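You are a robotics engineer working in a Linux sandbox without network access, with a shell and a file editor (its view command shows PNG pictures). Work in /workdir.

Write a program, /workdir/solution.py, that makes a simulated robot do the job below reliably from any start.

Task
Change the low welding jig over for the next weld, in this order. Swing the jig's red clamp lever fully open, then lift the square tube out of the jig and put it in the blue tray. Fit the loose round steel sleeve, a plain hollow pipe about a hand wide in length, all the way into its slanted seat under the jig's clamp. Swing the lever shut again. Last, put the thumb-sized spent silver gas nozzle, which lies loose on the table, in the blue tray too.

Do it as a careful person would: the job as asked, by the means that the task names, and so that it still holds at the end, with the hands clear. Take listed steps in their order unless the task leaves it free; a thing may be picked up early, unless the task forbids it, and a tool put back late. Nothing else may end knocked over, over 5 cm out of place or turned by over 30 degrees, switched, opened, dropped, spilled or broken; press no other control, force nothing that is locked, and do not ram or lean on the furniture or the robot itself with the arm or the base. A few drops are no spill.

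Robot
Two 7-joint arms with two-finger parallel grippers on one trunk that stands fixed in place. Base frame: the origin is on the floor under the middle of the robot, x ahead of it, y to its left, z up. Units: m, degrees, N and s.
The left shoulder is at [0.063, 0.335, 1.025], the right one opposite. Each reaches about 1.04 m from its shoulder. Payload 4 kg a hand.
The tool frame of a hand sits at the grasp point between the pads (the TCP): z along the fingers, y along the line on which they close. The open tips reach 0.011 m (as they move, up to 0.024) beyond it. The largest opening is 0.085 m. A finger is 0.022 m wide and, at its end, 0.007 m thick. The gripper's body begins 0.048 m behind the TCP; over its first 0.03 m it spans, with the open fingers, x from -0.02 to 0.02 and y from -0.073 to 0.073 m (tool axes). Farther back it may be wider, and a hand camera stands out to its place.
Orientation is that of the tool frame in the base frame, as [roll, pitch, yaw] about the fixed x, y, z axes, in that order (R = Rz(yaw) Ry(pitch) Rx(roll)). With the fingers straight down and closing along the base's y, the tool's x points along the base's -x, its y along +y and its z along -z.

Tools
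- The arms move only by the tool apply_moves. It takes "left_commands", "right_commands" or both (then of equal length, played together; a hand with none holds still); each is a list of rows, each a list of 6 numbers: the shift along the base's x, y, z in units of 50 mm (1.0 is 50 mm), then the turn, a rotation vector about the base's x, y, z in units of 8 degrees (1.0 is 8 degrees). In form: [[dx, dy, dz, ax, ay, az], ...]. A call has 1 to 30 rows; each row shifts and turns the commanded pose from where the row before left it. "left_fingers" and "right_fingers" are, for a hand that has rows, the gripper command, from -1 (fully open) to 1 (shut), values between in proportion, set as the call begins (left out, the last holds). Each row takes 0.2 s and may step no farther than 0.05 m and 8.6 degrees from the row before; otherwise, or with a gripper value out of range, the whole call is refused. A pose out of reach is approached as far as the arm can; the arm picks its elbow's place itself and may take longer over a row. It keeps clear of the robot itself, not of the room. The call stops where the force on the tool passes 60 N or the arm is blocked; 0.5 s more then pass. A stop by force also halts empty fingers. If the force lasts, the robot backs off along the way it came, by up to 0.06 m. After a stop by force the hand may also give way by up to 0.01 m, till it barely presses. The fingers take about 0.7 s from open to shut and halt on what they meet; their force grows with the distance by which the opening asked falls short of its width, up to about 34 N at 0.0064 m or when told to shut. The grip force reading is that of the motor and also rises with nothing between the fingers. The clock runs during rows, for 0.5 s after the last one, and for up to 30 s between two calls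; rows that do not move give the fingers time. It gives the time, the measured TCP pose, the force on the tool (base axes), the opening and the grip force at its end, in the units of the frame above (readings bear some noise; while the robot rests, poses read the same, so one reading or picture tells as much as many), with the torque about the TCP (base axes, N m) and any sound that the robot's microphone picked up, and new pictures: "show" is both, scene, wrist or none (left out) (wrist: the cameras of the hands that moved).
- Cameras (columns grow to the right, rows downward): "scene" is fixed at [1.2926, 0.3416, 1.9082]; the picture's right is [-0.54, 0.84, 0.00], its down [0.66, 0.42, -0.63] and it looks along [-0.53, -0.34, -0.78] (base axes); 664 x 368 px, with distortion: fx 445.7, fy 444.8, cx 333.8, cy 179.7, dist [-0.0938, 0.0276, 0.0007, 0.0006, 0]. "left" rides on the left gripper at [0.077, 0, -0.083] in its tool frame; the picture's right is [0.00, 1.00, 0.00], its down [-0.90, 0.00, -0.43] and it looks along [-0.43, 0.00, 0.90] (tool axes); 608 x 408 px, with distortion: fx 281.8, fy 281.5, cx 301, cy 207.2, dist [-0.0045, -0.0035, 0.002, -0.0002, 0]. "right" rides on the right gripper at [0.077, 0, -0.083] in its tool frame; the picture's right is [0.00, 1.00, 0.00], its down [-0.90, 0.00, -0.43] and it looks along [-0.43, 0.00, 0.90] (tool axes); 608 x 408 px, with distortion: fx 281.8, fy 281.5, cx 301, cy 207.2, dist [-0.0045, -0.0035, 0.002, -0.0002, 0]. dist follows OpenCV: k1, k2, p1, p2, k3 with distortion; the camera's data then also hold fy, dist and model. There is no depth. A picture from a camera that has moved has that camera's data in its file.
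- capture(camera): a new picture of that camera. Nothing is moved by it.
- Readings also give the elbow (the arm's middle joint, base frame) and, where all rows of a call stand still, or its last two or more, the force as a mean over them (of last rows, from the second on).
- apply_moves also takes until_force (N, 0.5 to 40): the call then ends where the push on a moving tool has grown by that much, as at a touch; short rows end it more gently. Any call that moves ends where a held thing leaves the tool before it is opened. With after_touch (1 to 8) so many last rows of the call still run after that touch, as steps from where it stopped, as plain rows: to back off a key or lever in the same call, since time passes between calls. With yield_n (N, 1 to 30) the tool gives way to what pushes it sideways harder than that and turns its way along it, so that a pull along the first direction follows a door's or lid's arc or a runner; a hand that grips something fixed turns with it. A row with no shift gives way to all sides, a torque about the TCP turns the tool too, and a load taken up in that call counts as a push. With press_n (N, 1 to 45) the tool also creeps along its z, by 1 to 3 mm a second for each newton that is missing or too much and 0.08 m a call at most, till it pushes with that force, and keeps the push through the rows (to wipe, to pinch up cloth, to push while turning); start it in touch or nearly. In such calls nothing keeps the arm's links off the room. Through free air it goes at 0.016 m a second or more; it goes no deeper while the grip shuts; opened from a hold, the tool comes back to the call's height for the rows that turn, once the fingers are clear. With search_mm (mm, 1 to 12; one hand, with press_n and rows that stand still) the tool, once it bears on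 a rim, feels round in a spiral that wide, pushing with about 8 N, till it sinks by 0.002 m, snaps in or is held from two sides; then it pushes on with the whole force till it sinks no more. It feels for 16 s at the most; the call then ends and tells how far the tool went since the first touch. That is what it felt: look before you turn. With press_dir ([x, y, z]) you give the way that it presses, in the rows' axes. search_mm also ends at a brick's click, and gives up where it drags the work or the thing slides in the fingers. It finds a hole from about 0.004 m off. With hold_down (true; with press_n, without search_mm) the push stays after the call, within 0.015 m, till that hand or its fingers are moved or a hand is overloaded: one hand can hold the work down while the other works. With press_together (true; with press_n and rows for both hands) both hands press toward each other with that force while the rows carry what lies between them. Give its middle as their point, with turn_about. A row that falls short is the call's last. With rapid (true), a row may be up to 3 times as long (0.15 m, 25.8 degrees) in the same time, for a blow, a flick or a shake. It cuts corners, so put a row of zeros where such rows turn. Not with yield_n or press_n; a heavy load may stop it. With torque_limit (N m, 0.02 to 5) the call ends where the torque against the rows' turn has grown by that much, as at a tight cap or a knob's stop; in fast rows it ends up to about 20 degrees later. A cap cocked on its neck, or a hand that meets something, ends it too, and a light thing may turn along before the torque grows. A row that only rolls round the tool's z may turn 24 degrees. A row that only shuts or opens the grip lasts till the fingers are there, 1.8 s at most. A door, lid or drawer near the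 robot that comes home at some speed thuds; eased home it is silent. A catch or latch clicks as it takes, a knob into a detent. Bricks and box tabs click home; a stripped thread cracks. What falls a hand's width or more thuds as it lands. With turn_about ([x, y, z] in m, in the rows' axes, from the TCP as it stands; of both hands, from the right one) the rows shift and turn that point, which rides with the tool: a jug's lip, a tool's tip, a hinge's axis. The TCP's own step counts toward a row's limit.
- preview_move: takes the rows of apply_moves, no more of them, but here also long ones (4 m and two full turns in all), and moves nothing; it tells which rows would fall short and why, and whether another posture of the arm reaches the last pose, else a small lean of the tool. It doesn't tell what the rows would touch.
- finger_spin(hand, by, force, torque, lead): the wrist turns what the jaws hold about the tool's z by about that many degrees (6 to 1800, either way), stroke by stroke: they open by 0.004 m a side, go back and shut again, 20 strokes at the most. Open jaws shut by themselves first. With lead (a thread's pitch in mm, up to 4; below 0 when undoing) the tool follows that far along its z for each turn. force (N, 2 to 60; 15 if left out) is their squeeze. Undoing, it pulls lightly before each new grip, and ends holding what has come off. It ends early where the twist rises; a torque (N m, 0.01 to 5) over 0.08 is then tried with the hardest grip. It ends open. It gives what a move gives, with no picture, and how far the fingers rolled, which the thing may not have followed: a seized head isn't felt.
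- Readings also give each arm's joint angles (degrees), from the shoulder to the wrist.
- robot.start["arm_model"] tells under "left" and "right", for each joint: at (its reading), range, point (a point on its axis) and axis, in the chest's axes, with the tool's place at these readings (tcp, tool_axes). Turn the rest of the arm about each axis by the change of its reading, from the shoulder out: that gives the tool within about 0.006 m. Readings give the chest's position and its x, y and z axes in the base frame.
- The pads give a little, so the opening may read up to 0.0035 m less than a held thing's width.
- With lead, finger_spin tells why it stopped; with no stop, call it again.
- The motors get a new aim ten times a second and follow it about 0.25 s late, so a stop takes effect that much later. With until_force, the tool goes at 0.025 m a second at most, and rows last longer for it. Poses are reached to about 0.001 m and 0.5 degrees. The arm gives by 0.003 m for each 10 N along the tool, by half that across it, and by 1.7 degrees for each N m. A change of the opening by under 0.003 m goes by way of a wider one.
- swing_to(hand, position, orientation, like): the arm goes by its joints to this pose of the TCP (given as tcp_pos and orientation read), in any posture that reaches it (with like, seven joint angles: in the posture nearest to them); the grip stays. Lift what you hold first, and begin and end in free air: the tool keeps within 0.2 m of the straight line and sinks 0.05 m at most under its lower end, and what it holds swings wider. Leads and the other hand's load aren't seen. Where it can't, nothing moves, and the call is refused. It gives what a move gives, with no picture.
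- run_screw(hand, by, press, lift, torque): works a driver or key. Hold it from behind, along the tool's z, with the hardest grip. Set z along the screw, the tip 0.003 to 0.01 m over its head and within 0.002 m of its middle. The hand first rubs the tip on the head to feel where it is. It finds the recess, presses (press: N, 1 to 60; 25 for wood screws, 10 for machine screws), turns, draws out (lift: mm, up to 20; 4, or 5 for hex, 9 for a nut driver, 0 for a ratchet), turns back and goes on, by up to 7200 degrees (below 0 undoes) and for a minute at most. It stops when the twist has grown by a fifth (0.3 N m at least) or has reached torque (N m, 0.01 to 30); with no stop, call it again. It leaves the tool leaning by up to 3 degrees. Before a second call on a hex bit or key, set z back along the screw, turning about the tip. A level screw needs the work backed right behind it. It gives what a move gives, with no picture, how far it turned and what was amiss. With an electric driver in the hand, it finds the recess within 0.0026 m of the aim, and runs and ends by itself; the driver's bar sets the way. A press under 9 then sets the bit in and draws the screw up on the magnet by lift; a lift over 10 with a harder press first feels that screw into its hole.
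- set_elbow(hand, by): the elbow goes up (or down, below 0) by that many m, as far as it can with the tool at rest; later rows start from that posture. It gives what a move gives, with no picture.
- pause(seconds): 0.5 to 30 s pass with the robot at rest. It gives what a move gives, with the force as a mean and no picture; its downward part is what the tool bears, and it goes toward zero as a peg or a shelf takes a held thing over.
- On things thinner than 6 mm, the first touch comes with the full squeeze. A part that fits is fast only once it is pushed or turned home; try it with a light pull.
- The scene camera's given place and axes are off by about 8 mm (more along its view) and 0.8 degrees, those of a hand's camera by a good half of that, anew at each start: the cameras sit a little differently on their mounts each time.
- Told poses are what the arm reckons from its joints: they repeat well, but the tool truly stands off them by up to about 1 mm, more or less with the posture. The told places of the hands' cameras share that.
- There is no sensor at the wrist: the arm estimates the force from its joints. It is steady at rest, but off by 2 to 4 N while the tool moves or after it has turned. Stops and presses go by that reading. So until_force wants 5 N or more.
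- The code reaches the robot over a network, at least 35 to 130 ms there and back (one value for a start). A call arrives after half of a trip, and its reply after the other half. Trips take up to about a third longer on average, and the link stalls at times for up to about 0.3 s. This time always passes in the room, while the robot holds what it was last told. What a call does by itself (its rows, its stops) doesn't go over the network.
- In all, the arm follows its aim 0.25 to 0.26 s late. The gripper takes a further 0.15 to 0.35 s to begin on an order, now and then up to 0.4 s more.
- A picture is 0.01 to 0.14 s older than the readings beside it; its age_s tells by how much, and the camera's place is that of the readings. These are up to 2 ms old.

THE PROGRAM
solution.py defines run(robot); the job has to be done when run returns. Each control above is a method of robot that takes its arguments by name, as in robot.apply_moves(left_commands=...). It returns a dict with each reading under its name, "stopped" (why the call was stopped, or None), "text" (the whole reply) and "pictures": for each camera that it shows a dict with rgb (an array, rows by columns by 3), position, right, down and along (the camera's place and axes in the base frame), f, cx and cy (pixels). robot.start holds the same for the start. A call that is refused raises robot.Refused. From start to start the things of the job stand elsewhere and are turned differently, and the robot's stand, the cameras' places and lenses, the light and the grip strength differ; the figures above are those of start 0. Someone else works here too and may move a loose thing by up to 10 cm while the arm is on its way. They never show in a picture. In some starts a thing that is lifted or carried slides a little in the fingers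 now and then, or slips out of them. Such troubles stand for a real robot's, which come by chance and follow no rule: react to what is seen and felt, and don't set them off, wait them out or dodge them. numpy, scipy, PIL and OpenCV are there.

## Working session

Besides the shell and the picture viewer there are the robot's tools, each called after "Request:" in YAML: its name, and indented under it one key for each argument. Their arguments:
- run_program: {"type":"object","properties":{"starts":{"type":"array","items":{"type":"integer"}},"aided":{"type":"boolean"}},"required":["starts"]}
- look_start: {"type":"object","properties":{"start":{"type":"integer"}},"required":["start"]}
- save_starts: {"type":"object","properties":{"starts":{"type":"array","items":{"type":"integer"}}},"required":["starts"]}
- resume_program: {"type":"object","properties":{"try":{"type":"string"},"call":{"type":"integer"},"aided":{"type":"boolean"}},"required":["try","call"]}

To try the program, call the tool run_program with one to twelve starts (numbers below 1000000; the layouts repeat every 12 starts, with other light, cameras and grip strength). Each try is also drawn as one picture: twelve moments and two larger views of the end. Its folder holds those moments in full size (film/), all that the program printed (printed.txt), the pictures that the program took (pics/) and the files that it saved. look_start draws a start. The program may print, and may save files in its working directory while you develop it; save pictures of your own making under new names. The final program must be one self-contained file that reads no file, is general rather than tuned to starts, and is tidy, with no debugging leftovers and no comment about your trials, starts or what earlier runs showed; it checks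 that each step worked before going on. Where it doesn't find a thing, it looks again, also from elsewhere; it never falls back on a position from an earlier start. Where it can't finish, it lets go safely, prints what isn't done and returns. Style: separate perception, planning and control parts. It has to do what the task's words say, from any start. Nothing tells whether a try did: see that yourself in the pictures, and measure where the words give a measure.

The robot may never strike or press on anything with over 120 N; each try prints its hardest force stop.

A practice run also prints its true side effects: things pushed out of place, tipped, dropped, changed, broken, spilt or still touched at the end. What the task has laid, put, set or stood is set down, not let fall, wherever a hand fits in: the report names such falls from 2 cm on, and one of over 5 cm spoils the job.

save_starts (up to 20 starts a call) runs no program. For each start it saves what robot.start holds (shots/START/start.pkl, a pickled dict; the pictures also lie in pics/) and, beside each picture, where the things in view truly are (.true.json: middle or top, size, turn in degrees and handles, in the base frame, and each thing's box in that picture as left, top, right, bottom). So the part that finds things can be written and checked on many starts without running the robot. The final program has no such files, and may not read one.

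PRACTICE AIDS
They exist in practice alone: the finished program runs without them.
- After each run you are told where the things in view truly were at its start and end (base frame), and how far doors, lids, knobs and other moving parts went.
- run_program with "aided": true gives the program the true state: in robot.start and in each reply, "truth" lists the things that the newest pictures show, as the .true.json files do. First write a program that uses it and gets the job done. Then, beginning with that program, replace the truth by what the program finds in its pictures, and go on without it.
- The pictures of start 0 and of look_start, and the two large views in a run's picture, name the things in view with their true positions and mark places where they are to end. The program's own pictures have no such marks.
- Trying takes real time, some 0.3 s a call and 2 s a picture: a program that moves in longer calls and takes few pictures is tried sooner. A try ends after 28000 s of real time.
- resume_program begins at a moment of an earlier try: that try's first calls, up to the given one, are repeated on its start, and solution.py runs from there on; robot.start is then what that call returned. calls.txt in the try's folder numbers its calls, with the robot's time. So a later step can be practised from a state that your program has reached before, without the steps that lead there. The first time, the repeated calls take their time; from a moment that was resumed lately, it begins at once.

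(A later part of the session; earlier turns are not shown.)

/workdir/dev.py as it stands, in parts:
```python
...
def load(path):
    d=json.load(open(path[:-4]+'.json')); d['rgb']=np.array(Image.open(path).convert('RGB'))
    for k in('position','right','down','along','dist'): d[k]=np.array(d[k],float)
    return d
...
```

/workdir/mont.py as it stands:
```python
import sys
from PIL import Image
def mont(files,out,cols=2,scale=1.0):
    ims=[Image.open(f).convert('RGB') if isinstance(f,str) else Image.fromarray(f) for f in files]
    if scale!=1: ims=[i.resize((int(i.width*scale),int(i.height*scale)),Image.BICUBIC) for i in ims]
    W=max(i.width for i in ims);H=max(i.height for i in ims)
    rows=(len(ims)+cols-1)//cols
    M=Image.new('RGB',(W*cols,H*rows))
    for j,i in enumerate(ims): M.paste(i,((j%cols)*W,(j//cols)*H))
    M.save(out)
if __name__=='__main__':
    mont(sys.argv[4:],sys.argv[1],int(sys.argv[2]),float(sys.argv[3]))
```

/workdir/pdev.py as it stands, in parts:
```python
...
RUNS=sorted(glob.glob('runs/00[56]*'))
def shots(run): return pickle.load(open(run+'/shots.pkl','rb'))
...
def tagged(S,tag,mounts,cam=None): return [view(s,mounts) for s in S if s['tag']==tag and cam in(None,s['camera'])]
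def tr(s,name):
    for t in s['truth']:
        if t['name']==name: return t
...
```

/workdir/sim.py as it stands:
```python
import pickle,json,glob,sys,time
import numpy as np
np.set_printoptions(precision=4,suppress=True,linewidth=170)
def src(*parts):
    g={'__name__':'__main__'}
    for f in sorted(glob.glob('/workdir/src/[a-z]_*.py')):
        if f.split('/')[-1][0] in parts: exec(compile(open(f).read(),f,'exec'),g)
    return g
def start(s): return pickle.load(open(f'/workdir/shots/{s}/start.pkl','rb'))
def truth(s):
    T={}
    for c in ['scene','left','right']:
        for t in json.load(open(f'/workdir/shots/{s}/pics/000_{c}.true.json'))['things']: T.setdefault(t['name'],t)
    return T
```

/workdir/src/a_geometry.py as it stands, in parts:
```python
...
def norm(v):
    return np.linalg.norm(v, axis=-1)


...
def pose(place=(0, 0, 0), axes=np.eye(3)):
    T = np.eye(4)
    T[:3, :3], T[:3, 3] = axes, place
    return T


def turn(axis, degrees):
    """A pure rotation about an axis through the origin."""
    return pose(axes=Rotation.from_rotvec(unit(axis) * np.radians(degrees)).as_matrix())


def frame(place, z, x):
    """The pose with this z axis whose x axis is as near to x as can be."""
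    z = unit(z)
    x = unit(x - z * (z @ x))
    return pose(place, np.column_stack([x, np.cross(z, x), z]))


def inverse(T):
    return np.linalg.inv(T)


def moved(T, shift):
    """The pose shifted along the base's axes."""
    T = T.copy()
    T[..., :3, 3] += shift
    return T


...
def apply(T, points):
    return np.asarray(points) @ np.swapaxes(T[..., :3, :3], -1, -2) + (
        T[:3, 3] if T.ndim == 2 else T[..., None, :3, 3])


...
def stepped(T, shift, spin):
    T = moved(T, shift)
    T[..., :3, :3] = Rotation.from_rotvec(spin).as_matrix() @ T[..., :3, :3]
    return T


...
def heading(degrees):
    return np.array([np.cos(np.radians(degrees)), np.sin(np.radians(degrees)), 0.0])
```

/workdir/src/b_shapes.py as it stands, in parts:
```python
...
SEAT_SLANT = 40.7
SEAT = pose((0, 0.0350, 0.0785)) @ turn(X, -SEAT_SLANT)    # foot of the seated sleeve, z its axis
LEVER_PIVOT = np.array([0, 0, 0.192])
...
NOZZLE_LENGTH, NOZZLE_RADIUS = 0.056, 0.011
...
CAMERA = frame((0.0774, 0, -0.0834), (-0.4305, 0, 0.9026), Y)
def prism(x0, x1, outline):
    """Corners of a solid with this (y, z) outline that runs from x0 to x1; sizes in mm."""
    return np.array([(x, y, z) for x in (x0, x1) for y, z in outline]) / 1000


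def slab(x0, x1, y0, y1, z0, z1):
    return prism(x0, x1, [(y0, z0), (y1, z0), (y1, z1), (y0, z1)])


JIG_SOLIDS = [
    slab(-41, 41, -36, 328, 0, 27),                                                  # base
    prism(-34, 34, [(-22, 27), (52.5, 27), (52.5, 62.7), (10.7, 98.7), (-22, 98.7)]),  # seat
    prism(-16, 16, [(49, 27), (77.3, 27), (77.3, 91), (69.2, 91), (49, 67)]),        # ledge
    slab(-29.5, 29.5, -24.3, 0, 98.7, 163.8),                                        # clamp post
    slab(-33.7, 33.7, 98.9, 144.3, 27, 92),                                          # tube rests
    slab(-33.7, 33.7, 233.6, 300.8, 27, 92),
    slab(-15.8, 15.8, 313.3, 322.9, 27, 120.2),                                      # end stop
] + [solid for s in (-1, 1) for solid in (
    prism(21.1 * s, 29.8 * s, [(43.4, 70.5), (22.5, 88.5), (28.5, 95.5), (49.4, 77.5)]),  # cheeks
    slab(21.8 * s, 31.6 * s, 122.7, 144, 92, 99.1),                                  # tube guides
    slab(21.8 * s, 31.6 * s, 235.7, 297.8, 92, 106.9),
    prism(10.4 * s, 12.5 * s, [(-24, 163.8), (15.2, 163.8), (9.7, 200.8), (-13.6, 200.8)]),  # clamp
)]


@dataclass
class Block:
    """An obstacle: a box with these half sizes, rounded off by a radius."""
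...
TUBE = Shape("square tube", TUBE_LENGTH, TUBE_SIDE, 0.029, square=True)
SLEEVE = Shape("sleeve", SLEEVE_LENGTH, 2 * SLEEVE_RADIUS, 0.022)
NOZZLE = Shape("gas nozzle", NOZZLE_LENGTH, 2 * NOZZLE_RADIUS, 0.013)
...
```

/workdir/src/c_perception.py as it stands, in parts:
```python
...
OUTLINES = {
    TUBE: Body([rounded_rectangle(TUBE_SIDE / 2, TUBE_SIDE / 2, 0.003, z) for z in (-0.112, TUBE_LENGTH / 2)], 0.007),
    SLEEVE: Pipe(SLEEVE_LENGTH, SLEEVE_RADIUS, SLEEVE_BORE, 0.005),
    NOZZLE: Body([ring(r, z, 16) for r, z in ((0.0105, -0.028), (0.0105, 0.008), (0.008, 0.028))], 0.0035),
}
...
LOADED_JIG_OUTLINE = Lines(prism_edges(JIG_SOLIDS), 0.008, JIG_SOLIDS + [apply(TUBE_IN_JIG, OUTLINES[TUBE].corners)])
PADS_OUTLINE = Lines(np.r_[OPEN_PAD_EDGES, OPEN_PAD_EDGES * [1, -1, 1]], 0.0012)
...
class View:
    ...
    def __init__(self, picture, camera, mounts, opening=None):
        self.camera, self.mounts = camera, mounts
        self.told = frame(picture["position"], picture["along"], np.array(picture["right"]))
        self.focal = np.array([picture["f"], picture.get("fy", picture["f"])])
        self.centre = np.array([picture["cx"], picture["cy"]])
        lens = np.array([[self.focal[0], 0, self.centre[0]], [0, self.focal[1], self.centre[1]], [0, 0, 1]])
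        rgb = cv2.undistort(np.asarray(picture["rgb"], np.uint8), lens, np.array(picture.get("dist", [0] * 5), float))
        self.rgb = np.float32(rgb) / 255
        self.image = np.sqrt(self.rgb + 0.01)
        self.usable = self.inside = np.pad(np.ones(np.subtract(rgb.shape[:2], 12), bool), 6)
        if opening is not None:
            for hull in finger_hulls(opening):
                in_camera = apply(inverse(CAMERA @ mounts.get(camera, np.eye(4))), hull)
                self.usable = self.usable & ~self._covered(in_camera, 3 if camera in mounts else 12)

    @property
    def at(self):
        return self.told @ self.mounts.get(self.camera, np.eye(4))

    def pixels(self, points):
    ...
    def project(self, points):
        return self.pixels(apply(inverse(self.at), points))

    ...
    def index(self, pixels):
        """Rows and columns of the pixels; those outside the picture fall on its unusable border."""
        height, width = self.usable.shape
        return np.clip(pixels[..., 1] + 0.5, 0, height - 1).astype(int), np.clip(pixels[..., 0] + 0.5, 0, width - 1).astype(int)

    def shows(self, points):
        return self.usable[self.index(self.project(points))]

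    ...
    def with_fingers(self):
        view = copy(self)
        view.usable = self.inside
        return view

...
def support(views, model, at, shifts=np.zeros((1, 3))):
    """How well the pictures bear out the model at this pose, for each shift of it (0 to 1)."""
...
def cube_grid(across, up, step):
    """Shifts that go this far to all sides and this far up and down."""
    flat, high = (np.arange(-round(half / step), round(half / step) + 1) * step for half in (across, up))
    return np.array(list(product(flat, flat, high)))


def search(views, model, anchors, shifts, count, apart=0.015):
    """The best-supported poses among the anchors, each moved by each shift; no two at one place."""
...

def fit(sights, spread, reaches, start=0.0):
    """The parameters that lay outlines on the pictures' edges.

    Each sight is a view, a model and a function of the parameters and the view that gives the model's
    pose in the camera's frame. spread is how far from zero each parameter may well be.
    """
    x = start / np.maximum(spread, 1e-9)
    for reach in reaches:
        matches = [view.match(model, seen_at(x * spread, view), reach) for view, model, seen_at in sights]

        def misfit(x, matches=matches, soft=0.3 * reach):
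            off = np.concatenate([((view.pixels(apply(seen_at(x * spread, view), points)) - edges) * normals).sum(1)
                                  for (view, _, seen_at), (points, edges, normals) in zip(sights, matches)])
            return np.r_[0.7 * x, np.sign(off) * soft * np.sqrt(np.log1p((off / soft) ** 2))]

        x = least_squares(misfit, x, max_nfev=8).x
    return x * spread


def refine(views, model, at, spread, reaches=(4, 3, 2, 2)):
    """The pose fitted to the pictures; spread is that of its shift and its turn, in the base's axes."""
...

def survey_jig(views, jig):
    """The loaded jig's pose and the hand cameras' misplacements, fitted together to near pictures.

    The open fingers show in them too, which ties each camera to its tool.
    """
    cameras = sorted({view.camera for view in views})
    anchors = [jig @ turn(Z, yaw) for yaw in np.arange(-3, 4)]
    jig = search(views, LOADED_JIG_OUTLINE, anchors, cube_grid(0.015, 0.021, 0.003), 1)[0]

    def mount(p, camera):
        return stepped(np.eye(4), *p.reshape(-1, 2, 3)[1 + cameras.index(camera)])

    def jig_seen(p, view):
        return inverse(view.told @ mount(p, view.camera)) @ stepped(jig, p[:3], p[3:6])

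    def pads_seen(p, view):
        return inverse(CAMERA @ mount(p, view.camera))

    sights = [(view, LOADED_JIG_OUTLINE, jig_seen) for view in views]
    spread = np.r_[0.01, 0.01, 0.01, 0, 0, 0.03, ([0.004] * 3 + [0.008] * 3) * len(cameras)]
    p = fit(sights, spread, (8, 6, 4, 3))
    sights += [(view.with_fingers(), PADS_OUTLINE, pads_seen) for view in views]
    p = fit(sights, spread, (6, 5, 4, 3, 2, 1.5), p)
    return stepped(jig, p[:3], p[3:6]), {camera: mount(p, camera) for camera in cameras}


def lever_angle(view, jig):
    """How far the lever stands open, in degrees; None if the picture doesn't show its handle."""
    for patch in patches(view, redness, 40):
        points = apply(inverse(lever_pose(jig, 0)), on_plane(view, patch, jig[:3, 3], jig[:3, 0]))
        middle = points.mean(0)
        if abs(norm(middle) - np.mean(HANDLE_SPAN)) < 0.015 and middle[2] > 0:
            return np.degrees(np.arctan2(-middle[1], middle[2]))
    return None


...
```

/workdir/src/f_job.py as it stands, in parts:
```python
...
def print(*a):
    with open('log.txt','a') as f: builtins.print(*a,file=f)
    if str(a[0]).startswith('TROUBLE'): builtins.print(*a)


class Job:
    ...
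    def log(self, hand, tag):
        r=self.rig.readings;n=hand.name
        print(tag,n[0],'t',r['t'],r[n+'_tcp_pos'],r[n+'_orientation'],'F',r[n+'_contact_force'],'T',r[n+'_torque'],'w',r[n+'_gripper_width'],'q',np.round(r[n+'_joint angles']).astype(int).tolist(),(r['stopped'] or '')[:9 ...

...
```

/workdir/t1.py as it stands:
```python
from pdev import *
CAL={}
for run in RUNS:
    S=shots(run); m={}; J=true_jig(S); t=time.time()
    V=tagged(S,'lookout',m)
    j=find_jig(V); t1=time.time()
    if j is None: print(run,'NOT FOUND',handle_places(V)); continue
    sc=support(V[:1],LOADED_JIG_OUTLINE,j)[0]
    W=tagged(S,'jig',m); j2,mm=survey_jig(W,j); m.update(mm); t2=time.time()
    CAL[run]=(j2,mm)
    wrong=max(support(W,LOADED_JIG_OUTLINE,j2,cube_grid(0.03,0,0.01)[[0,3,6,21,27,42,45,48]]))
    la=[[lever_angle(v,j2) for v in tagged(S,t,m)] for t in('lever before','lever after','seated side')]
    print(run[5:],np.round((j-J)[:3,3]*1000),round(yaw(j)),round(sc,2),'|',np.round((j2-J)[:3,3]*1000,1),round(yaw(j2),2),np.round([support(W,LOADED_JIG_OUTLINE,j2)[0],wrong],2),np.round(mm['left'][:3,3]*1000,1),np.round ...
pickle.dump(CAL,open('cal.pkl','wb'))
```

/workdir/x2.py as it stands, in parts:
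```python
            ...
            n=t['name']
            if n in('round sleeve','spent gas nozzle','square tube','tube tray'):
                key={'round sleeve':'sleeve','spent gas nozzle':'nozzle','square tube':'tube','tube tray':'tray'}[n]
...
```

```bash
cd /workdir; python3 - <<'E'
s=open('src/c_perception.py').read()
old=s[s.index("def survey_jig"):s.index("def lever_angle")]
new='''def rough_mount(views):
    """A hand camera's misplacement, as far as the open fingers in its pictures tell it."""
    shifts = cube_grid(0.017, 0.022, 0.001)
    scores = sum(support([view.with_fingers()], PADS_OUTLINE, view.at @ inverse(CAMERA), -shifts @ view.at[:3, :3].T)
                 for view in views)
    return pose(shifts[np.argmax(scores * np.exp(-norm(shifts / 0.04) ** 2))])


def survey_jig(views, jig):
    """The loaded jig's pose and the hand cameras' misplacements, fitted together to near pictures.

    The open fingers show in them too, which ties each camera to its tool.
    """
    cameras = sorted({view.camera for view in views})
    anchors = [jig @ turn(Z, yaw) for yaw in np.arange(-3, 4)]
    jig = search(views, LOADED_JIG_OUTLINE, anchors, cube_grid(0.015, 0.021, 0.003), 1)[0]

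    def mount(p, view):
        return stepped(view.mount, *p.reshape(-1, 2, 3)[1 + cameras.index(view.camera)])

    def jig_seen(p, view):
        return inverse(view.told @ mount(p, view)) @ stepped(jig, p[:3], p[3:6])

    def pads_seen(p, view):
        return inverse(CAMERA @ mount(p, view))

    sights = [(view, LOADED_JIG_OUTLINE, jig_seen) for view in views]
    sights += [(view.with_fingers(), PADS_OUTLINE, pads_seen) for view in views]
    spread = np.r_[0.01, 0.01, 0.01, 0, 0, 0.03, ([0.003] * 3 + [0.01] * 3) * len(cameras)]
    p = fit(sights, spread, (6, 6, 5, 4, 3, 3, 2, 2, 1.5))
    return stepped(jig, p[:3], p[3:6]), {view.camera: mount(p, view) for view in views}


'''
s=s.replace(old,new)
s=s.replace("def fit(sights, spread, reaches, start=0.0):","def fit(sights, spread, reaches):").replace("    x = start / np.maximum(spread, 1e-9)\n","    x = np.zeros(len(spread))\n")
s=s.replace('''    def at(self):
        return self.told @ self.mounts.get(self.camera, np.eye(4))
''','''    def mount(self):
        return self.mounts.get(self.camera, np.eye(4))

    @property
    def at(self):
        return self.told @ self.mount
''').replace("inverse(CAMERA @ mounts.get(camera, np.eye(4)))","inverse(CAMERA @ self.mount)").replace("3 if camera in mounts else 12","4")
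open('src/c_perception.py','w').write(s)
s=open('t1.py').read()
s=s.replace("    V=tagged(S,'lookout',m)\n","    m.update({c:rough_mount(tagged(S,'lookout',m,c)) for c in('left','right')}); m0=dict(m)\n    V=tagged(S,'lookout',m)\n")
s=s.replace("np.round(mm['left'][:3,3]*1000,1),np.round(mm['right'][:3,3]*1000,1)","*[(np.round(mm[c][:3,3]*1000).astype(int),np.round((mm[c]-m0[c])[:3,3]*1000,1)) for c in mm]").replace("array","")
open('t1.py','w').write(s)
E
python3 t1.py 2>&1 | sed -E 's/np.float64|array//g; s/ +/ /g'
```

```text
005_start1 [-0. -2. -4.] 0 0.28 | [-0.1 -1.3 -1. ] -0.01 [0.4 0.2] (([-3, 0, -3]), ([-0.9, 1. , -0.1])) (([0, 2, 8]), ([0.6, 0.1, 0.5])) [[-1.0, 52.8], [52.6, -0.7], [54.0]] [3. 5.]
005_start2 [-5. 4. -1.] 0 0.24 | [ 0.2 -0.9 -0. ] 0.11 [0.39 0.19] (([ 3, 1, -5]), ([-1.5, -0.1, -1. ])) (([ 2, -4, 5]), ([-0.2, -0. , -0.2])) [[-1.4, 53.6], [53.3, -1.0], [54.1]] [8. 3.]
005_start3 [-4. -1. 5.] 0 0.26 | [-0.5 -1.8 -0.2] 0.04 [0.38 0.19] (([ 5, -3, 5]), ([-0.1, -0.3, -0. ])) (([-3, -4, -2]), ([-1.4, -1.5, -0.5])) [[-1.5, 53.0], [53.0, -1.3], [54.5]] [4. 4.]
005_start5 [-7. 1. 12.] 0 0.24 | [ 0.2 -0.8 0.5] -0.01 [0.39 0.19] (([6, 1, 7]), ([ 1. , -0.4, 0.1])) (([-3, 0, -3]), ([-0.6, -0.7, -1.2])) [[-1.2, 54.3], [54.6, -1.0], [54.4]] [4. 4.]
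005_start6 [-4. 1. 3.] 0 0.25 | [-1.5 -1. -1. ] -0.01 [0.39 0.19] (([-4, -1, -2]), ([-0.9, 0.1, -1.2])) (([ 1, -2, 0]), ([-0.5, -0.7, 0.5])) [[-0.9], [52.8], [54.2]] [6. 5.]
005_start7 [ 6. -5. -3.] 0 0.26 | [ 0.2 -0.7 0.6] 0.04 [0.39 0.2 ] (([ 0, -1, 0]), ([-0.2, -0.4, -0.5])) (([4, 4, 4]), ([ 1.2, -1.7, 2.6])) [[2.1, 55.4], [56.2, 1.9], [54.2]] [6. 5.]
006_start10 [ 3. 5. -1.] 0 0.27 | [ 0. -0.1 -0.5] 0.08 [0.38 0.19] (([-7, 2, -4]), ([-0.6, -0.8, 0.8])) (([ 2, 2, -8]), ([-0.3, -0.6, -0.4])) [[-0.0, 54.0], [53.9, -0.3], [53.3]] [8. 4.]
006_start11 [-7. 2. -3.] 0 0.21 | [-0.1 -1.3 0. ] -0.02 [0.39 0.19] (([ 3, -2, 7]), ([-1. , -0. , 0.1])) (([-4, 0, -5]), ([-0.7, 0.1, -1.9])) [[-0.5, 53.9], [54.6, -1.1], [54.6]] [3. 4.]
006_start12 [-6. -4. 8.] -3 0.22 | [-0.3 -0.6 0. ] -0.08 [0.4 0.19] (([6, 3, 3]), ([-0.6, -1.7, 0.6])) (([-2, -1, 2]), ([-0.3, 0.1, -1.3])) [[-0.4, 53.6], [53.6, -0.2], [54.7]] [5. 4.]
006_start13 [ 4. -1. -1.] 0 0.28 | [-0.3 -0.3 1.1] 0.08 [0.39 0.19] (([-1, -4, -3]), ([-1.2, -0.3, 0.4])) (([-1, -1, 0]), ([-0. , -0.3, 0.5])) [[1.1, 54.2], [54.2, 0.8], [54.6]] [3. 5.]
006_start14 [-4. 10. 3.] 0 0.27 | [ 1. -1.1 -0.7] 0.09 [0.39 0.19] (([ 2, 2, 10]), ([-0.3, -0.1, 0.1])) (([ -3, 0, -12]), ([-1.3, -0.3, -1.3])) [[-0.6, 54.4], [53.9, -0.9], [53.7]] [7. 5.]
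006_start15 [-0. 2. -1.] 0 0.24 | [ 0.1 -0.5 -1.4] -0.04 [0.38 0.2 ] (([ 1, 0, -6]), ([-2. , -0.4, -0.8])) (([-2, 1, 7]), ([-0. , -0.1, -0.7])) [[-0.2, 52.8], [53.0, -0.2], [53.5]] [3. 4.]
006_start16 [-2. -1. 9.] 0 0.27 | [0.4 0.5 1. ] 0.22 [0.39 0.19] (([-1, -2, 1]), ([ 0. , -0.1, -0.1])) (([ 4, -7, -9]), ([-0.1, -1.1, -0.6])) [[0.8, 54.2], [54.1, 0.4], [54.5]] [6. 6.]
006_start6 [-4. 2. 2.] 0 0.26 | [-1.9 -1.3 -0.8] 0.02 [0.39 0.19] (([-4, -1, -2]), ([-1. , 0. , -0.2])) (([ 0, -2, 0]), ([-0.6, -0.7, 0.4])) [[-1.2, 52.6], [52.6, -1.1], [54.4]] [6. 4.]
006_start8 [ 1. -1. -2.] 0 0.25 | [ 0.3 -1.3 0.3] 0.03 [0.38 0.18] (([-2, 2, 3]), ([ 0.3, -0.4, 0.5])) (([-3, -6, -7]), ([-0.7, -1.9, 2.4])) [[-1.3, 52.8], [52.5, -1.2], [55.1]] [5. 4.]
006_start9 [-2. -6. 1.] 0 0.25 | [-0.6 -1.4 0.5] 0.04 [0.38 0.19] (([ 0, -5, 4]), ([ 0.9, -0.4, 0.2])) (([ 3, 3, 11]), ([ 0.8, -2.3, 4.7])) [[-0.9, 53.6], [53.3, -0.6], [53.5]] [4. 5.]
```

```bash
cd /workdir; python3 - <<'E'
s=open('src/b_shapes.py').read()
old=s[s.index("JIG_SOLIDS = ["):s.index("@dataclass\nclass Block")]
new='''JIG_SOLIDS = [
    slab(-41, 41, -36.8, 327.2, 0, 27),                                              # base
    prism(-34, 34, [(-22.8, 27), (51.7, 27), (51.7, 62.7), (9.9, 98.7), (-22.8, 98.7)]),  # seat
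    prism(-16, 16, [(48.2, 27), (76.5, 27), (76.5, 91), (68.4, 91), (48.2, 67)]),    # ledge
    slab(-29.5, 29.5, -25.1, -0.8, 98.7, 163.8),                                     # clamp post
    slab(-33.7, 33.7, 98.1, 143.5, 27, 92),                                          # tube rests
    slab(-33.7, 33.7, 232.8, 300, 27, 92),
    slab(-15.8, 15.8, 312.5, 322.1, 27, 120.2),                                      # end stop
] + [solid for s in (-1, 1) for solid in (
    prism(21.1 * s, 29.8 * s, [(42.6, 70.5), (21.7, 88.5), (27.7, 95.5), (48.6, 77.5)]),  # cheeks
    slab(21.8 * s, 31.6 * s, 121.9, 143.2, 92, 99.1),                                # tube guides
    slab(21.8 * s, 31.6 * s, 234.9, 297, 92, 106.9),
    prism(10.4 * s, 12.5 * s, [(-24.8, 163.8), (14.4, 163.8), (8.9, 200.8), (-14.4, 200.8)]),  # clamp
)]


'''
s=s.replace(old,new).replace("pose((0, 0.0350, 0.0785))","pose((0, 0.0345, 0.0797))")
open('src/b_shapes.py','w').write(s)
E
cat >> src/c_perception.py <<'E'


# ---- loose things

def resting_poses(shape, upright, step):
    """The ways in which a thing may rest at the origin, near enough to each other for a search."""
    if upright:
        return [pose(shape.length / 2 * Z)]
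    whole = 360 if shape is NOZZLE else 180
    count = int(np.radians(whole) * shape.length / 2 / (1.6 * step))
    return [frame(shape.width / 2 * Z, heading(yaw), Z) for yaw in np.linspace(0, whole, count, endpoint=False)]


def find_resting(views, shape, upright, middle, half, count=6):
    """Likely poses, with their support and best first, of a thing on a level surface round a point."""
    step = 0.004 if shape is TUBE else 0.0025 if shape is SLEEVE else 0.002
    cells = [middle + shift for shift in cube_grid(max(half), 0, 0.06) if (np.abs(shift[:2]) < np.add(half, 0.03)).all()]
    anchors = [moved(at, cell) for cell in cells if any(view.shows(cell) for view in views)
               for at in resting_poses(shape, upright, step)]
    found = [follow(views, shape, at) for at in search(views, OUTLINES[shape], anchors, cube_grid(0.03, 0, step), count)]
    return sorted(found, key=lambda item: -item[0])


def follow(views, shape, at):
    """The support and the fitted pose of a resting thing that is about here."""
    at = refine(views, OUTLINES[shape], at, (0.004, 0.004, 0.0005, 0, 0, 0.1 * (abs(at[2, 2]) < 0.9)), (3, 2, 2))
    return support(views, OUTLINES[shape], at)[0], at
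E
python3 t1.py >/dev/null
cat > t5.py <<'E'
from pdev import *
CAL=pickle.load(open('cal.pkl','rb'))
what=sys.argv[1]
def report(F,c):
    good=[(s,a) for s,a in F if norm(a[:2,3]-c[:2])<0.012]; bad=[(s,a) for s,a in F if norm(a[:2,3]-c[:2])>=0.03]
    return (f"{good[0][0]:.2f} {np.round((good[0][1][:2,3]-c[:2])*1000,1)}" if good else 'MISS')+(f" / {bad[0][0]:.2f} {np.round(bad[0][1][:2,3]-j[:2,3],2)}" if bad else '')
for run in RUNS:
    S=shots(run); j,m=CAL[run]; t=time.time(); out=[]
    if what=='sleeve':
        c=np.array(next(tr(s,'round sleeve') for s in S if tr(s,'round sleeve'))['centre'])
        for V in (tagged(S,'lookout',m)[:2],tagged(S,'side',m),tagged(S,'sleeve',m),tagged(S,'before sleeve',m)):
            out.append(report(find_resting(V,SLEEVE,True,apply(j,(-0.3,0.1,0)),(0.3,0.5)),c))
    else:
        c=np.array(next(tr(s,'spent gas nozzle') for s in S if tr(s,'spent gas nozzle'))['centre'])
        N=tagged(S,'nozzle',m)
        if not N: continue
        for V in (N[:1],N[1:],N,tagged(S,'before gas nozzle',m)):
            out.append(report(find_resting(V,NOZZLE,False,apply(j,(-0.1,0.2,0)),(0.17,0.2)),c))
    print(run[5:],' | '.join(out),round(time.time()-t))
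E
python3 t5.py sleeve & python3 t5.py nozzle > n.txt; wait; cat n.txt
```

```text
005_start1 0.41 [-3.  -1.6] / 0.23 [-0.27 -0.39] | 0.64 [ 0.2 -1.6] / 0.28 [-0.16  0.44] | 0.65 [-1.1  0.4] / 0.29 [-0.3  -0.41] | 0.63 [-0.8  0.6] / 0.33 [-0.3 -0.4] 3
005_start2 0.43 [ 0.4 -1.2] / 0.29 [-0.35 -0.41] | 0.55 [-0.5  0.2] / 0.29 [-0.27 -0.36] | 0.62 [-0.2  0.5] / 0.40 [-0.29 -0.3 ] | 0.65 [0.1 1. ] / 0.42 [-0.29 -0.3 ] 4
005_start3 0.51 [-0.3 -2.2] / 0.25 [-0.35 -0.41] | 0.64 [-0.2 -0.3] / 0.32 [-0.32 -0.4 ] | 0.65 [-0.5 -0.7] / 0.33 [ 0.02 -0.04] | 0.64 [-1.  -0.3] / 0.35 [-0.34 -0.31] 6
005_start5 0.56 [ 0.2 -0.2] / 0.28 [-0.35 -0.41] | 0.63 [-0.7 -1.7] / 0.35 [-0.32 -0.35] | 0.67 [-0.2  0.1] / 0.31 [-0.08 -0.07] | 0.64 [-0.5  0.8] / 0.31 [-0.54 -0.12] 5
005_start6 0.42 [-2.3 -2.7] / 0.39 [-0.3  -0.38] | 0.48 [-0.7 -1.8] / 0.46 [-0.31 -0.39] | 0.55 [-2.2  0.3] / 0.37 [-0.27 -0.4 ] | 0.59 [-2.3  1. ] / 0.36 [-0.27 -0.41] 5
005_start7 0.48 [-1.6  4.7] / 0.37 [-0.53  0.61] | 0.49 [-0.1  0.4] / 0.31 [-0.27 -0.36] | 0.65 [0.1 0.5] / 0.28 [-0.34 -0.26] | 0.68 [0.4 1.3] / 0.33 [-0.19 -0.22] 5
006_start10 0.49 [-1.4  1.3] / 0.33 [-0.53  0.55] | 0.63 [0.5 0.7] / 0.27 [-0.19  0.45] | 0.64 [-0.   0.9] / 0.32 [ 0.03 -0.11] | 0.69 [-0.2  1. ] / 0.26 [-0.34 -0.38] 4
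006_start11 0.48 [-2.2  0.9] / 0.38 [-0.3 -0.4] | 0.60 [-0.9 -0.2] / 0.32 [-0.35 -0.34] | 0.56 [-0.2  0. ] / 0.30 [-0.39 -0.34] | 0.60 [ 0.4 -0. ] / 0.28 [-0.37 -0.27] 3
006_start12 0.51 [-1.7  0. ] / 0.26 [-0.53  0.32] | 0.66 [-0.9 -1.5] / 0.34 [-0.43 -0.17] | 0.68 [-0.7  0.7] / 0.35 [-0.04 -0.12] | 0.68 [-0.8  1.1] / 0.31 [-0.18 -0.18] 3
006_start13 0.47 [-3.  -0.3] / 0.24 [-0.29 -0.41] | 0.63 [0.3 1.9] / 0.29 [-0.18  0.41] | 0.67 [-0.2  1.4] / 0.27 [-0.21 -0.17] | 0.67 [-0.4  1.6] / 0.32 [-0.29 -0.41] 3
006_start14 0.46 [0.1 3.7] / 0.28 [-0.35 -0.41] | 0.62 [ 1.7 -0.7] / 0.34 [-0.31 -0.41] | 0.66 [ 0.9 -0.4] / 0.39 [-0.29 -0.29] | 0.64 [0.4 0.9] / 0.31 [-0.19 -0.21] 5
006_start15 0.38 [-3.9  0.7] / 0.26 [-0.55  0.31] | 0.59 [-0.8 -1.4] / 0.31 [-0.02  0.34] | 0.61 [-1.  -1.3] / 0.34 [ 0.03 -0.04] | 0.59 [-1.1  1.6] / 0.33 [-0.34 -0.29] 4
006_start16 0.53 [-4.   0.5] / 0.26 [-0.3  -0.38] | 0.51 [-0.1  0.6] / 0.27 [-0.2   0.45] | 0.67 [-0.   1.6] / 0.30 [-0.35 -0.32] | 0.70 [0.5 1.9] / 0.29 [-0.3 -0.3] 4
006_start6 0.42 [-1.9 -2.3] / 0.39 [-0.3  -0.38] | 0.48 [-1.2 -1. ] / 0.46 [-0.31 -0.39] | 0.54 [-2.2  0.7] / 0.32 [-0.27 -0.4 ] | 0.60 [-2.2  0.7] / 0.38 [-0.27 -0.41] 4
006_start8 0.55 [-0.8 -4.2] / 0.28 [-0.29 -0.41] | 0.62 [-0. -1.] / 0.29 [-0.19  0.41] | 0.67 [-0.   0.3] / 0.37 [ 0.03 -0.11] | 0.63 [0.1 1.2] / 0.36 [-0.31 -0.36] 4
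006_start9 0.51 [-0.7 -0.9] / 0.37 [-0.3  -0.38] | 0.63 [-0.6 -1.5] / 0.46 [-0.31 -0.37] | 0.60 [-0.9 -0. ] / 0.34 [-0.31 -0.39] | 0.64 [-1.   0.7] / 0.39 [-0.3 -0.4] 4
Still running in the background as job /tmp/bash_jobs.1000/1f8b7fe3850b (pid 2298).
```

```bash
cd /workdir; sleep 200; cat n.txt; ps aux | grep t5 | head -3
```

```text
005_start1 0.44 [0.5 1.6] / 0.56 [-0.    0.38] | 0.49 [ 1.8 -1.8] / 0.53 [0.07 0.19] | 0.51 [0.2 0.1] / 0.51 [0.02 0.38] | 0.51 [-0.1 -0.2] / 0.53 [0.   0.38] 39
005_start2 0.41 [1.4 2.2] / 0.54 [-0.    0.38] | 0.44 [ 2.2 -0.2] / 0.56 [0.07 0.2 ] | 0.51 [0.9 1.1] / 0.53 [0.02 0.38] | 0.44 [0.  0.6] / 0.44 [0.08 0.36] 37
005_start3 0.43 [3.6 0.5] / 0.52 [0.03 0.39] | 0.49 [ 1.  -0.3] / 0.52 [0.07 0.2 ] | 0.50 [0.5 0.3] / 0.51 [0.02 0.38] | 0.47 [-0.  -0.1] / 0.49 [0.06 0.41] 34
005_start5 MISS / 0.55 [-0.24  0.2 ] | MISS / 0.54 [0.07 0.2 ] | 0.47 [ 0.7 -0.1] / 0.54 [-0.29  0.13] | MISS / 0.49 [0.07 0.3 ] 38
005_start7 MISS / 0.50 [0.01 0.38] | MISS / 0.55 [0.05 0.39] | 0.49 [ 0.7 -0. ] / 0.53 [0.01 0.38] | MISS / 0.47 [0.06 0.4 ] 40
006_start10 MISS / 0.50 [0.02 0.38] | MISS / 0.62 [-0.29  0.13] | 0.49 [0.5 1.3] / 0.62 [-0.29  0.13] | 0.44 [0.  1.4] / 0.49 [0.06 0.39] 39
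006_start11 0.45 [ 1.2 -0.1] / 0.52 [0.03 0.39] | MISS / 0.52 [0.07 0.22] | 0.53 [0.9 0.7] / 0.49 [0.02 0.38] | MISS / 0.48 [0.   0.32] 31
006_start12 0.47 [1.3 1.9] / 0.52 [-0.24  0.41] | MISS / 0.55 [-0.29  0.13] | 0.50 [ 0.8 -0.2] / 0.55 [-0.29  0.13] | MISS / 0.50 [0.03 0.26] 38
006_start13 0.41 [0.9 1.4] / 0.54 [-0.    0.38] | MISS / 0.55 [0.06 0.2 ] | 0.48 [0.2 0.4] / 0.49 [0.01 0.38] | 0.47 [0.9 2.5] / 0.53 [-0.    0.38] 31
006_start14 MISS / 0.53 [-0.    0.38] | MISS / 0.59 [-0.29  0.13] | 0.53 [1.1 0.5] / 0.59 [-0.29  0.13] | 0.40 [1.6 3. ] / 0.49 [-0.01  0.38] 29
006_start15 0.50 [-0.2 -1. ] / 0.53 [-0.    0.38] | MISS / 0.54 [0.07 0.22] | 0.52 [ 1.8 -0.5] / 0.52 [0.02 0.38] | 0.42 [-0.3  0.8] / 0.47 [-0.24  0.29] 38
006_start16 0.45 [0.4 1.1] / 0.52 [-0.    0.38] | 0.47 [-0.7  1.6] / 0.51 [0.06 0.19] | 0.50 [-0.4  1.1] / 0.50 [0.01 0.38] | MISS / 0.47 [0.06 0.4 ] 31
006_start6 MISS / 0.51 [-0.24  0.19] | MISS / 0.59 [-0.29  0.13] | MISS / 0.59 [-0.29  0.13] | MISS / 0.46 [0.06 0.39] 34
006_start8 0.44 [1.3 0.3] / 0.52 [0.   0.38] | 0.47 [0.4 0.6] / 0.52 [0.07 0.19] | 0.54 [0.8 0.2] / 0.48 [0.02 0.38] | 0.48 [1.  0.8] / 0.54 [-0.    0.38] 39
006_start9 0.44 [-0.9 -0.5] / 0.52 [-0.24  0.2 ] | MISS / 0.52 [0.06 0.21] | 0.47 [-0.5 -0.5] / 0.52 [-0.29  0.13] | MISS / 0.46 [-0.    0.31] 38
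agent     2337  0.0  0.0   4320  2676 ?        S    06:00   0:00 grep t5
```

```bash
cd /workdir; cat > t6.py <<'E'
from pdev import *
CAL=pickle.load(open('cal.pkl','rb')); ims=[]
for run in RUNS:
    S=shots(run); j,m=CAL[run]
    if not tagged(S,'nozzle',m): continue
    c=np.array(next(tr(s,'spent gas nozzle') for s in S if tr(s,'spent gas nozzle'))['centre'])
    for v in tagged(S,'nozzle',m)+tagged(S,'before gas nozzle',m)+tagged(S,'side',m):
        u=v.project(c); f=norm(v.at[:3,3]-c)/0.33
        M=np.array([[3*f,0,75-3*f*u[0]],[0,3*f,110-3*f*u[1]]]); ims.append(cv2.warpAffine((v.rgb*255).astype('uint8'),M,(150,220),flags=cv2.INTER_CUBIC))
mont(ims,'viz/m.png',12)
E
python3 t6.py
```

```text
(no output)
```

View /workdir/viz/m.png

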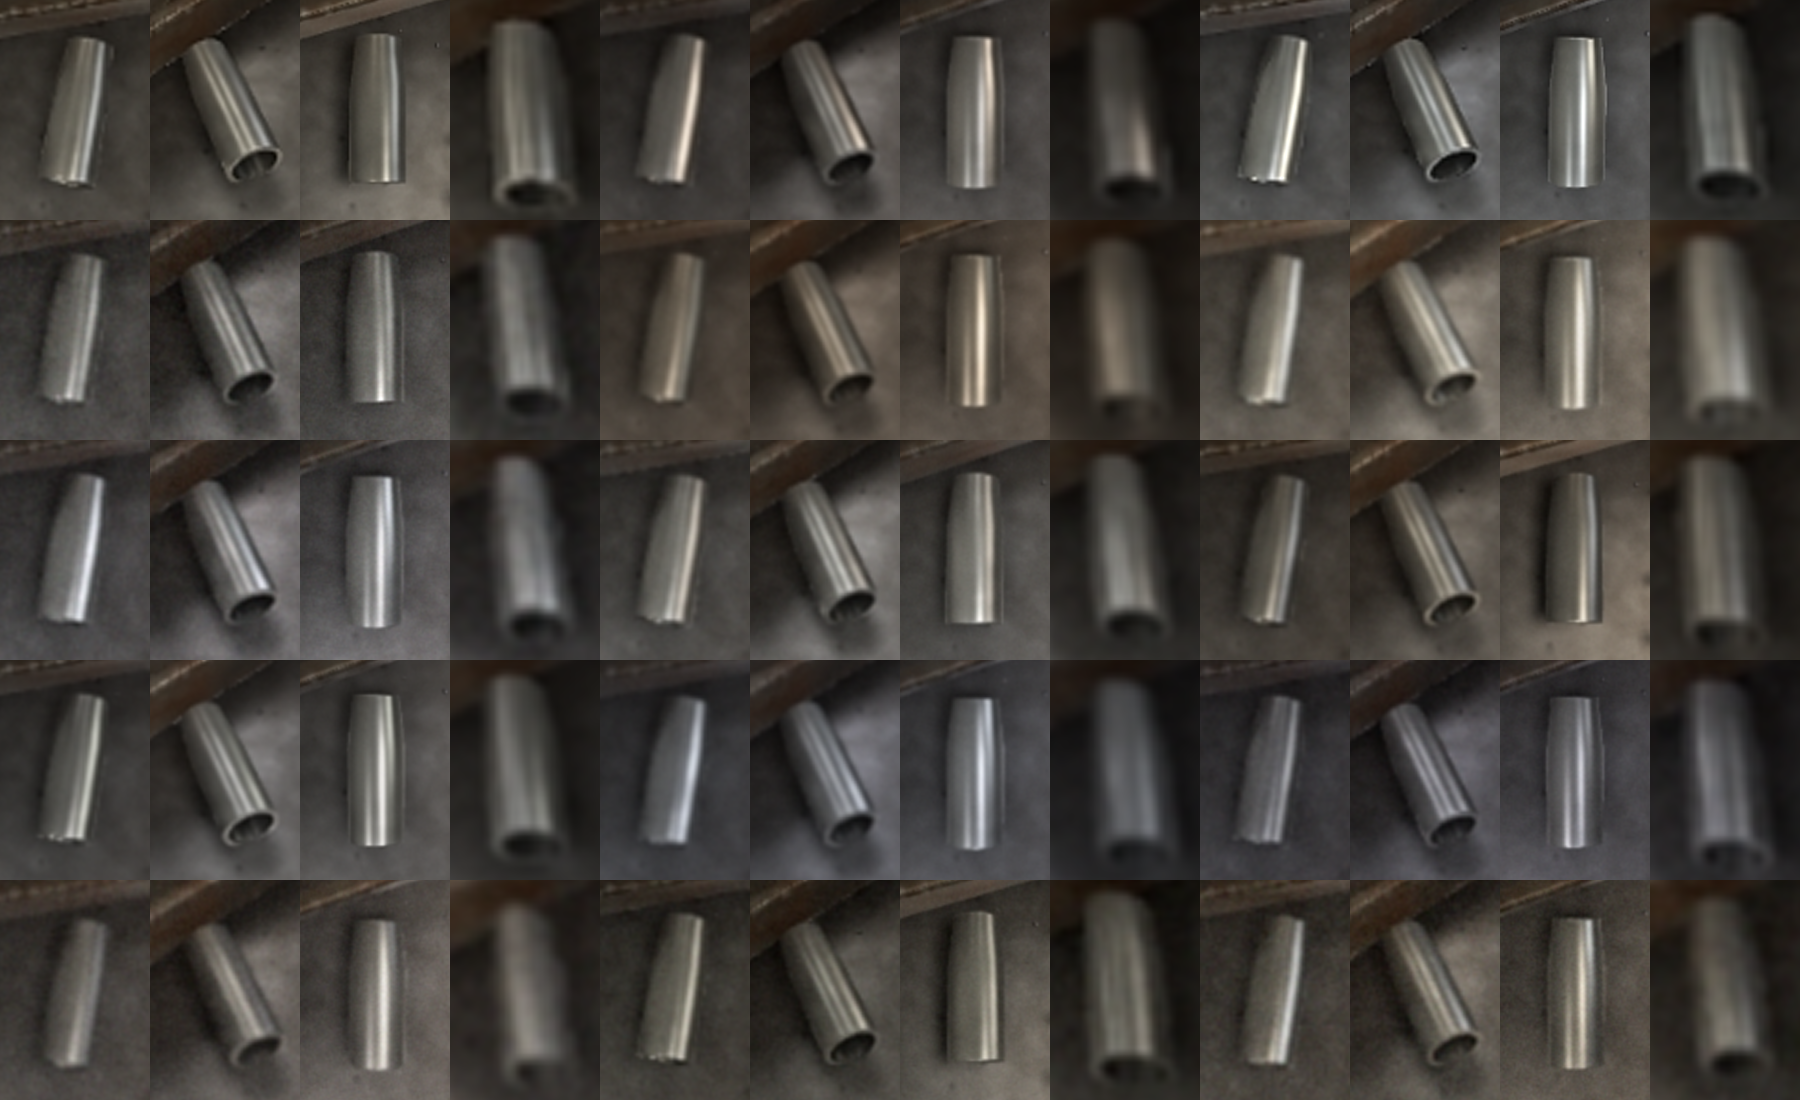

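```bash
cd /workdir; cat >> src/c_perception.py <<'E'


def strip_contrast(plan, yaw):
    """For each place of a plan view (1 mm a pixel): how clearly a bright strip of the nozzle's size lies there."""
    size = int(np.hypot(*plan.shape))
    warp = cv2.getRotationMatrix2D(tuple(np.subtract(plan.shape[::-1], 1) / 2), yaw, 1)
    warp[:, 2] += np.subtract(size, plan.shape[::-1]) / 2
    turned = cv2.warpAffine(plan, warp, (size, size), borderMode=cv2.BORDER_REPLICATE)
    core, flank, end = (cv2.blur(turned, box) for box in ((15, 9), (15, 5), (5, 11)))

    def at(image, along, across):
        return np.roll(image, (-across, -along), (0, 1))

    contrasts = [at(core, along, 0) - at(flank, along, across) for along in (-16, 0, 16) for across in (-11, 11)]
    contrasts += [np.abs(at(end, 21 * side, 0) - at(end, 32 * side, 0)) for side in (-1, 1) for _ in range(2)]
    score = 1 / np.mean(1 / (np.clip(contrasts, 0, 0.6) + 0.02), 0) - 0.02
    return cv2.warpAffine(score, warp, plan.shape[::-1], flags=cv2.INTER_LINEAR | cv2.WARP_INVERSE_MAP) / 0.6


def find_nozzle(views, middle, half, count=6):
    """Likely poses, with their support and best first, of the silver nozzle on a level surface round a point."""
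    x, y = np.meshgrid(*(np.arange(-h - 0.04, h + 0.04, 0.001) for h in half))
    points = middle + np.dstack([x, y, np.full(x.shape, 1.5 * NOZZLE_RADIUS)])
    yaws = np.arange(0, 180, 6)
    total, seen = np.zeros((len(yaws), *x.shape), np.float32), np.zeros(x.shape)
    for view in views:
        pixels = view.project(points)
        plan = cv2.remap(np.log(view.rgb.min(2) + 0.03), np.float32(pixels), None, cv2.INTER_LINEAR)
        usable = ndimage.minimum_filter(view.usable[view.index(pixels)], 19)
        total += np.array([strip_contrast(plan, yaw) for yaw in yaws]) * usable
        seen += usable
    scores = np.pad((total.max(0) / (seen + 0.2))[40:-40, 40:-40], 40)
    peaks = np.argwhere((scores == ndimage.maximum_filter(scores, 31)) & (scores > 0))
    found = [(scores[r, c], frame(points[r, c] - 0.5 * NOZZLE_RADIUS * Z, heading(yaws[total[:, r, c].argmax()]), Z))
             for r, c in peaks]
    return sorted(found, key=lambda item: -item[0])[:count]
E
sed -i 's/find_resting(V,NOZZLE,False,/find_nozzle(V,/; s/(0.17,0.2)),c))/(0.17,0.2)),c)); F=find_nozzle(V,c*[1,1,0]+j[2,3]*Z,(.01,.01)); out[-1]+=" y%d"%((np.degrees(np.arctan2(F[0][1][1,2],F[0][1][0,2]))+19+90)%180-90) if F else ""/' t5.py; python3 t5.py nozzle
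```

```text
005_start1 0.83 [-3.  -1.5] / 0.60 [0.01 0.08] y1 | 0.70 [ 3.  -1.5] / 0.55 [-0.01  0.2 ] y1 | 0.82 [ 0.  -1.5] / 0.45 [-0.2   0.36] y1 | MISS / 0.64 [0.03 0.21] y1 3
005_start2 0.83 [-0.3 -2.4] / 0.65 [0.01 0.08] y-5 | 0.55 [-0.3  1.6] / 0.68 [-0.02  0.4 ] y1 | 0.70 [-0.3  0.6] / 0.56 [-0.2   0.36] y1 | 0.83 [-1.3 -1.4] / 0.65 [-0.01  0.39] y-5 5
005_start3 0.83 [-1.7 -3.1] / 0.63 [0.01 0.08] y-5 | 0.64 [-0.7 -0.1] / 0.53 [-0.01  0.2 ] y1 | 0.77 [-0.7 -1.1] / 0.62 [-0.2   0.36] y1 | 0.82 [-1.7 -2.1] / 0.48 [0.  0.4] y-5 4
005_start5 0.83 [-2.8 -1. ] / 0.61 [0.01 0.08] y-5 | 0.60 [3.2 1. ] / 0.55 [-0.01  0.2 ] y1 | 0.72 [0.2 1. ] / 0.46 [-0.2   0.36] y1 | 0.80 [ 0.2 -2. ] / 0.70 [-0.03  0.03] y1 3
005_start7 0.80 [ 0.1 -1.9] / 0.63 [0.01 0.08] y1 | 0.62 [3.1 1.1] / 0.73 [-0.02  0.4 ] y1 | 0.72 [0.1 1.1] / 0.58 [-0.01  0.39] y1 | 0.80 [-0.9 -0.9] / 0.55 [0.06 0.39] y-5 3
006_start10 0.83 [-1.2 -1.5] / 0.65 [0.01 0.08] y1 | 0.60 [-0.2 -0.5] / 0.60 [-0.25  0.3 ] y1 | 0.78 [-0.2 -1.5] / 0.44 [-0.21  0.36] y1 | 0.75 [-2.2 -0.5] / 0.63 [0.05 0.4 ] y-5 3
006_start11 0.83 [-0.  -2.5] / 0.63 [-0.2   0.36] y1 | 0.52 [-0.   0.5] / 0.57 [-0.01  0.2 ] y1 | 0.71 [-0.  -0.5] / 0.63 [-0.2   0.36] y1 | 0.75 [-1.  -1.5] / 0.68 [-0.    0.39] y-5 4
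006_start12 0.83 [-3.1 -0.7] / 0.61 [0.01 0.09] y1 | 0.60 [-0.1  1.3] / 0.56 [-0.01  0.2 ] y1 | 0.74 [-0.1  0.3] / 0.43 [-0.    0.39] y1 | 0.82 [-0.1 -1.7] / 0.61 [-0.03  0.03] y1 4
006_start13 0.83 [-0.6 -2.6] / 0.66 [0.01 0.08] y-5 | 0.64 [2.4 0.4] / 0.53 [0.07 0.02] y1 | 0.77 [-0.6 -0.6] / 0.52 [-0.2   0.36] y1 | MISS / 0.62 [0.03 0.21] y-11 4
006_start14 0.83 [-2.3 -2.4] / 0.66 [0.01 0.08] y1 | 0.60 [0.7 1.6] / 0.63 [-0.02  0.4 ] y1 | 0.71 [-0.3  0.6] / 0.60 [-0.2   0.36] y1 | 0.82 [-1.3 -1.4] / 0.64 [0.01 0.4 ] y-5 4
006_start15 0.83 [-2.8 -1.7] / 0.63 [-0.2   0.36] y1 | 0.51 [0.2 0.3] / 0.55 [-0.01  0.2 ] y1 | 0.67 [ 0.2 -0.7] / 0.41 [-0.22  0.39] y1 | 0.83 [-2.8 -0.7] / 0.43 [-0.01  0.32] y-5 4
006_start16 0.83 [-0.3 -0.1] / 0.59 [0.01 0.08] y1 | 0.70 [-0.3  1.9] / 0.58 [-0.01  0.21] y1 | 0.82 [-0.3  1.9] / 0.43 [-0.01  0.39] y1 | 0.80 [-1.3 -0.1] / 0.45 [0.06 0.39] y-5 4
006_start6 0.77 [-1.8 -2.6] / 0.64 [0.01 0.08] y1 | 0.62 [ 2.2 -1.6] / 0.70 [-0.02  0.39] y1 | 0.73 [-1.8 -0.6] / 0.59 [-0.01  0.39] y1 | 0.73 [-3.8 -0.6] / 0.58 [0.05 0.4 ] y-5 3
006_start8 0.83 [-0.7 -1.6] / 0.60 [0.01 0.08] y-5 | 0.67 [0.3 0.4] / 0.58 [-0.02  0.39] y1 | 0.81 [-0.7 -0.6] / 0.52 [-0.2   0.36] y1 | 0.52 [ 1.3 -1.6] / 0.63 [0.04 0.31] y1 4
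006_start9 0.83 [-1.9 -2.8] / 0.64 [0.01 0.08] y1 | 0.59 [-0.9  0.2] / 0.66 [-0.02  0.4 ] y1 | 0.74 [-0.9 -0.8] / 0.62 [-0.2   0.36] y1 | 0.77 [-1.9 -1.8] / 0.48 [0.   0.39] y-5 4
```

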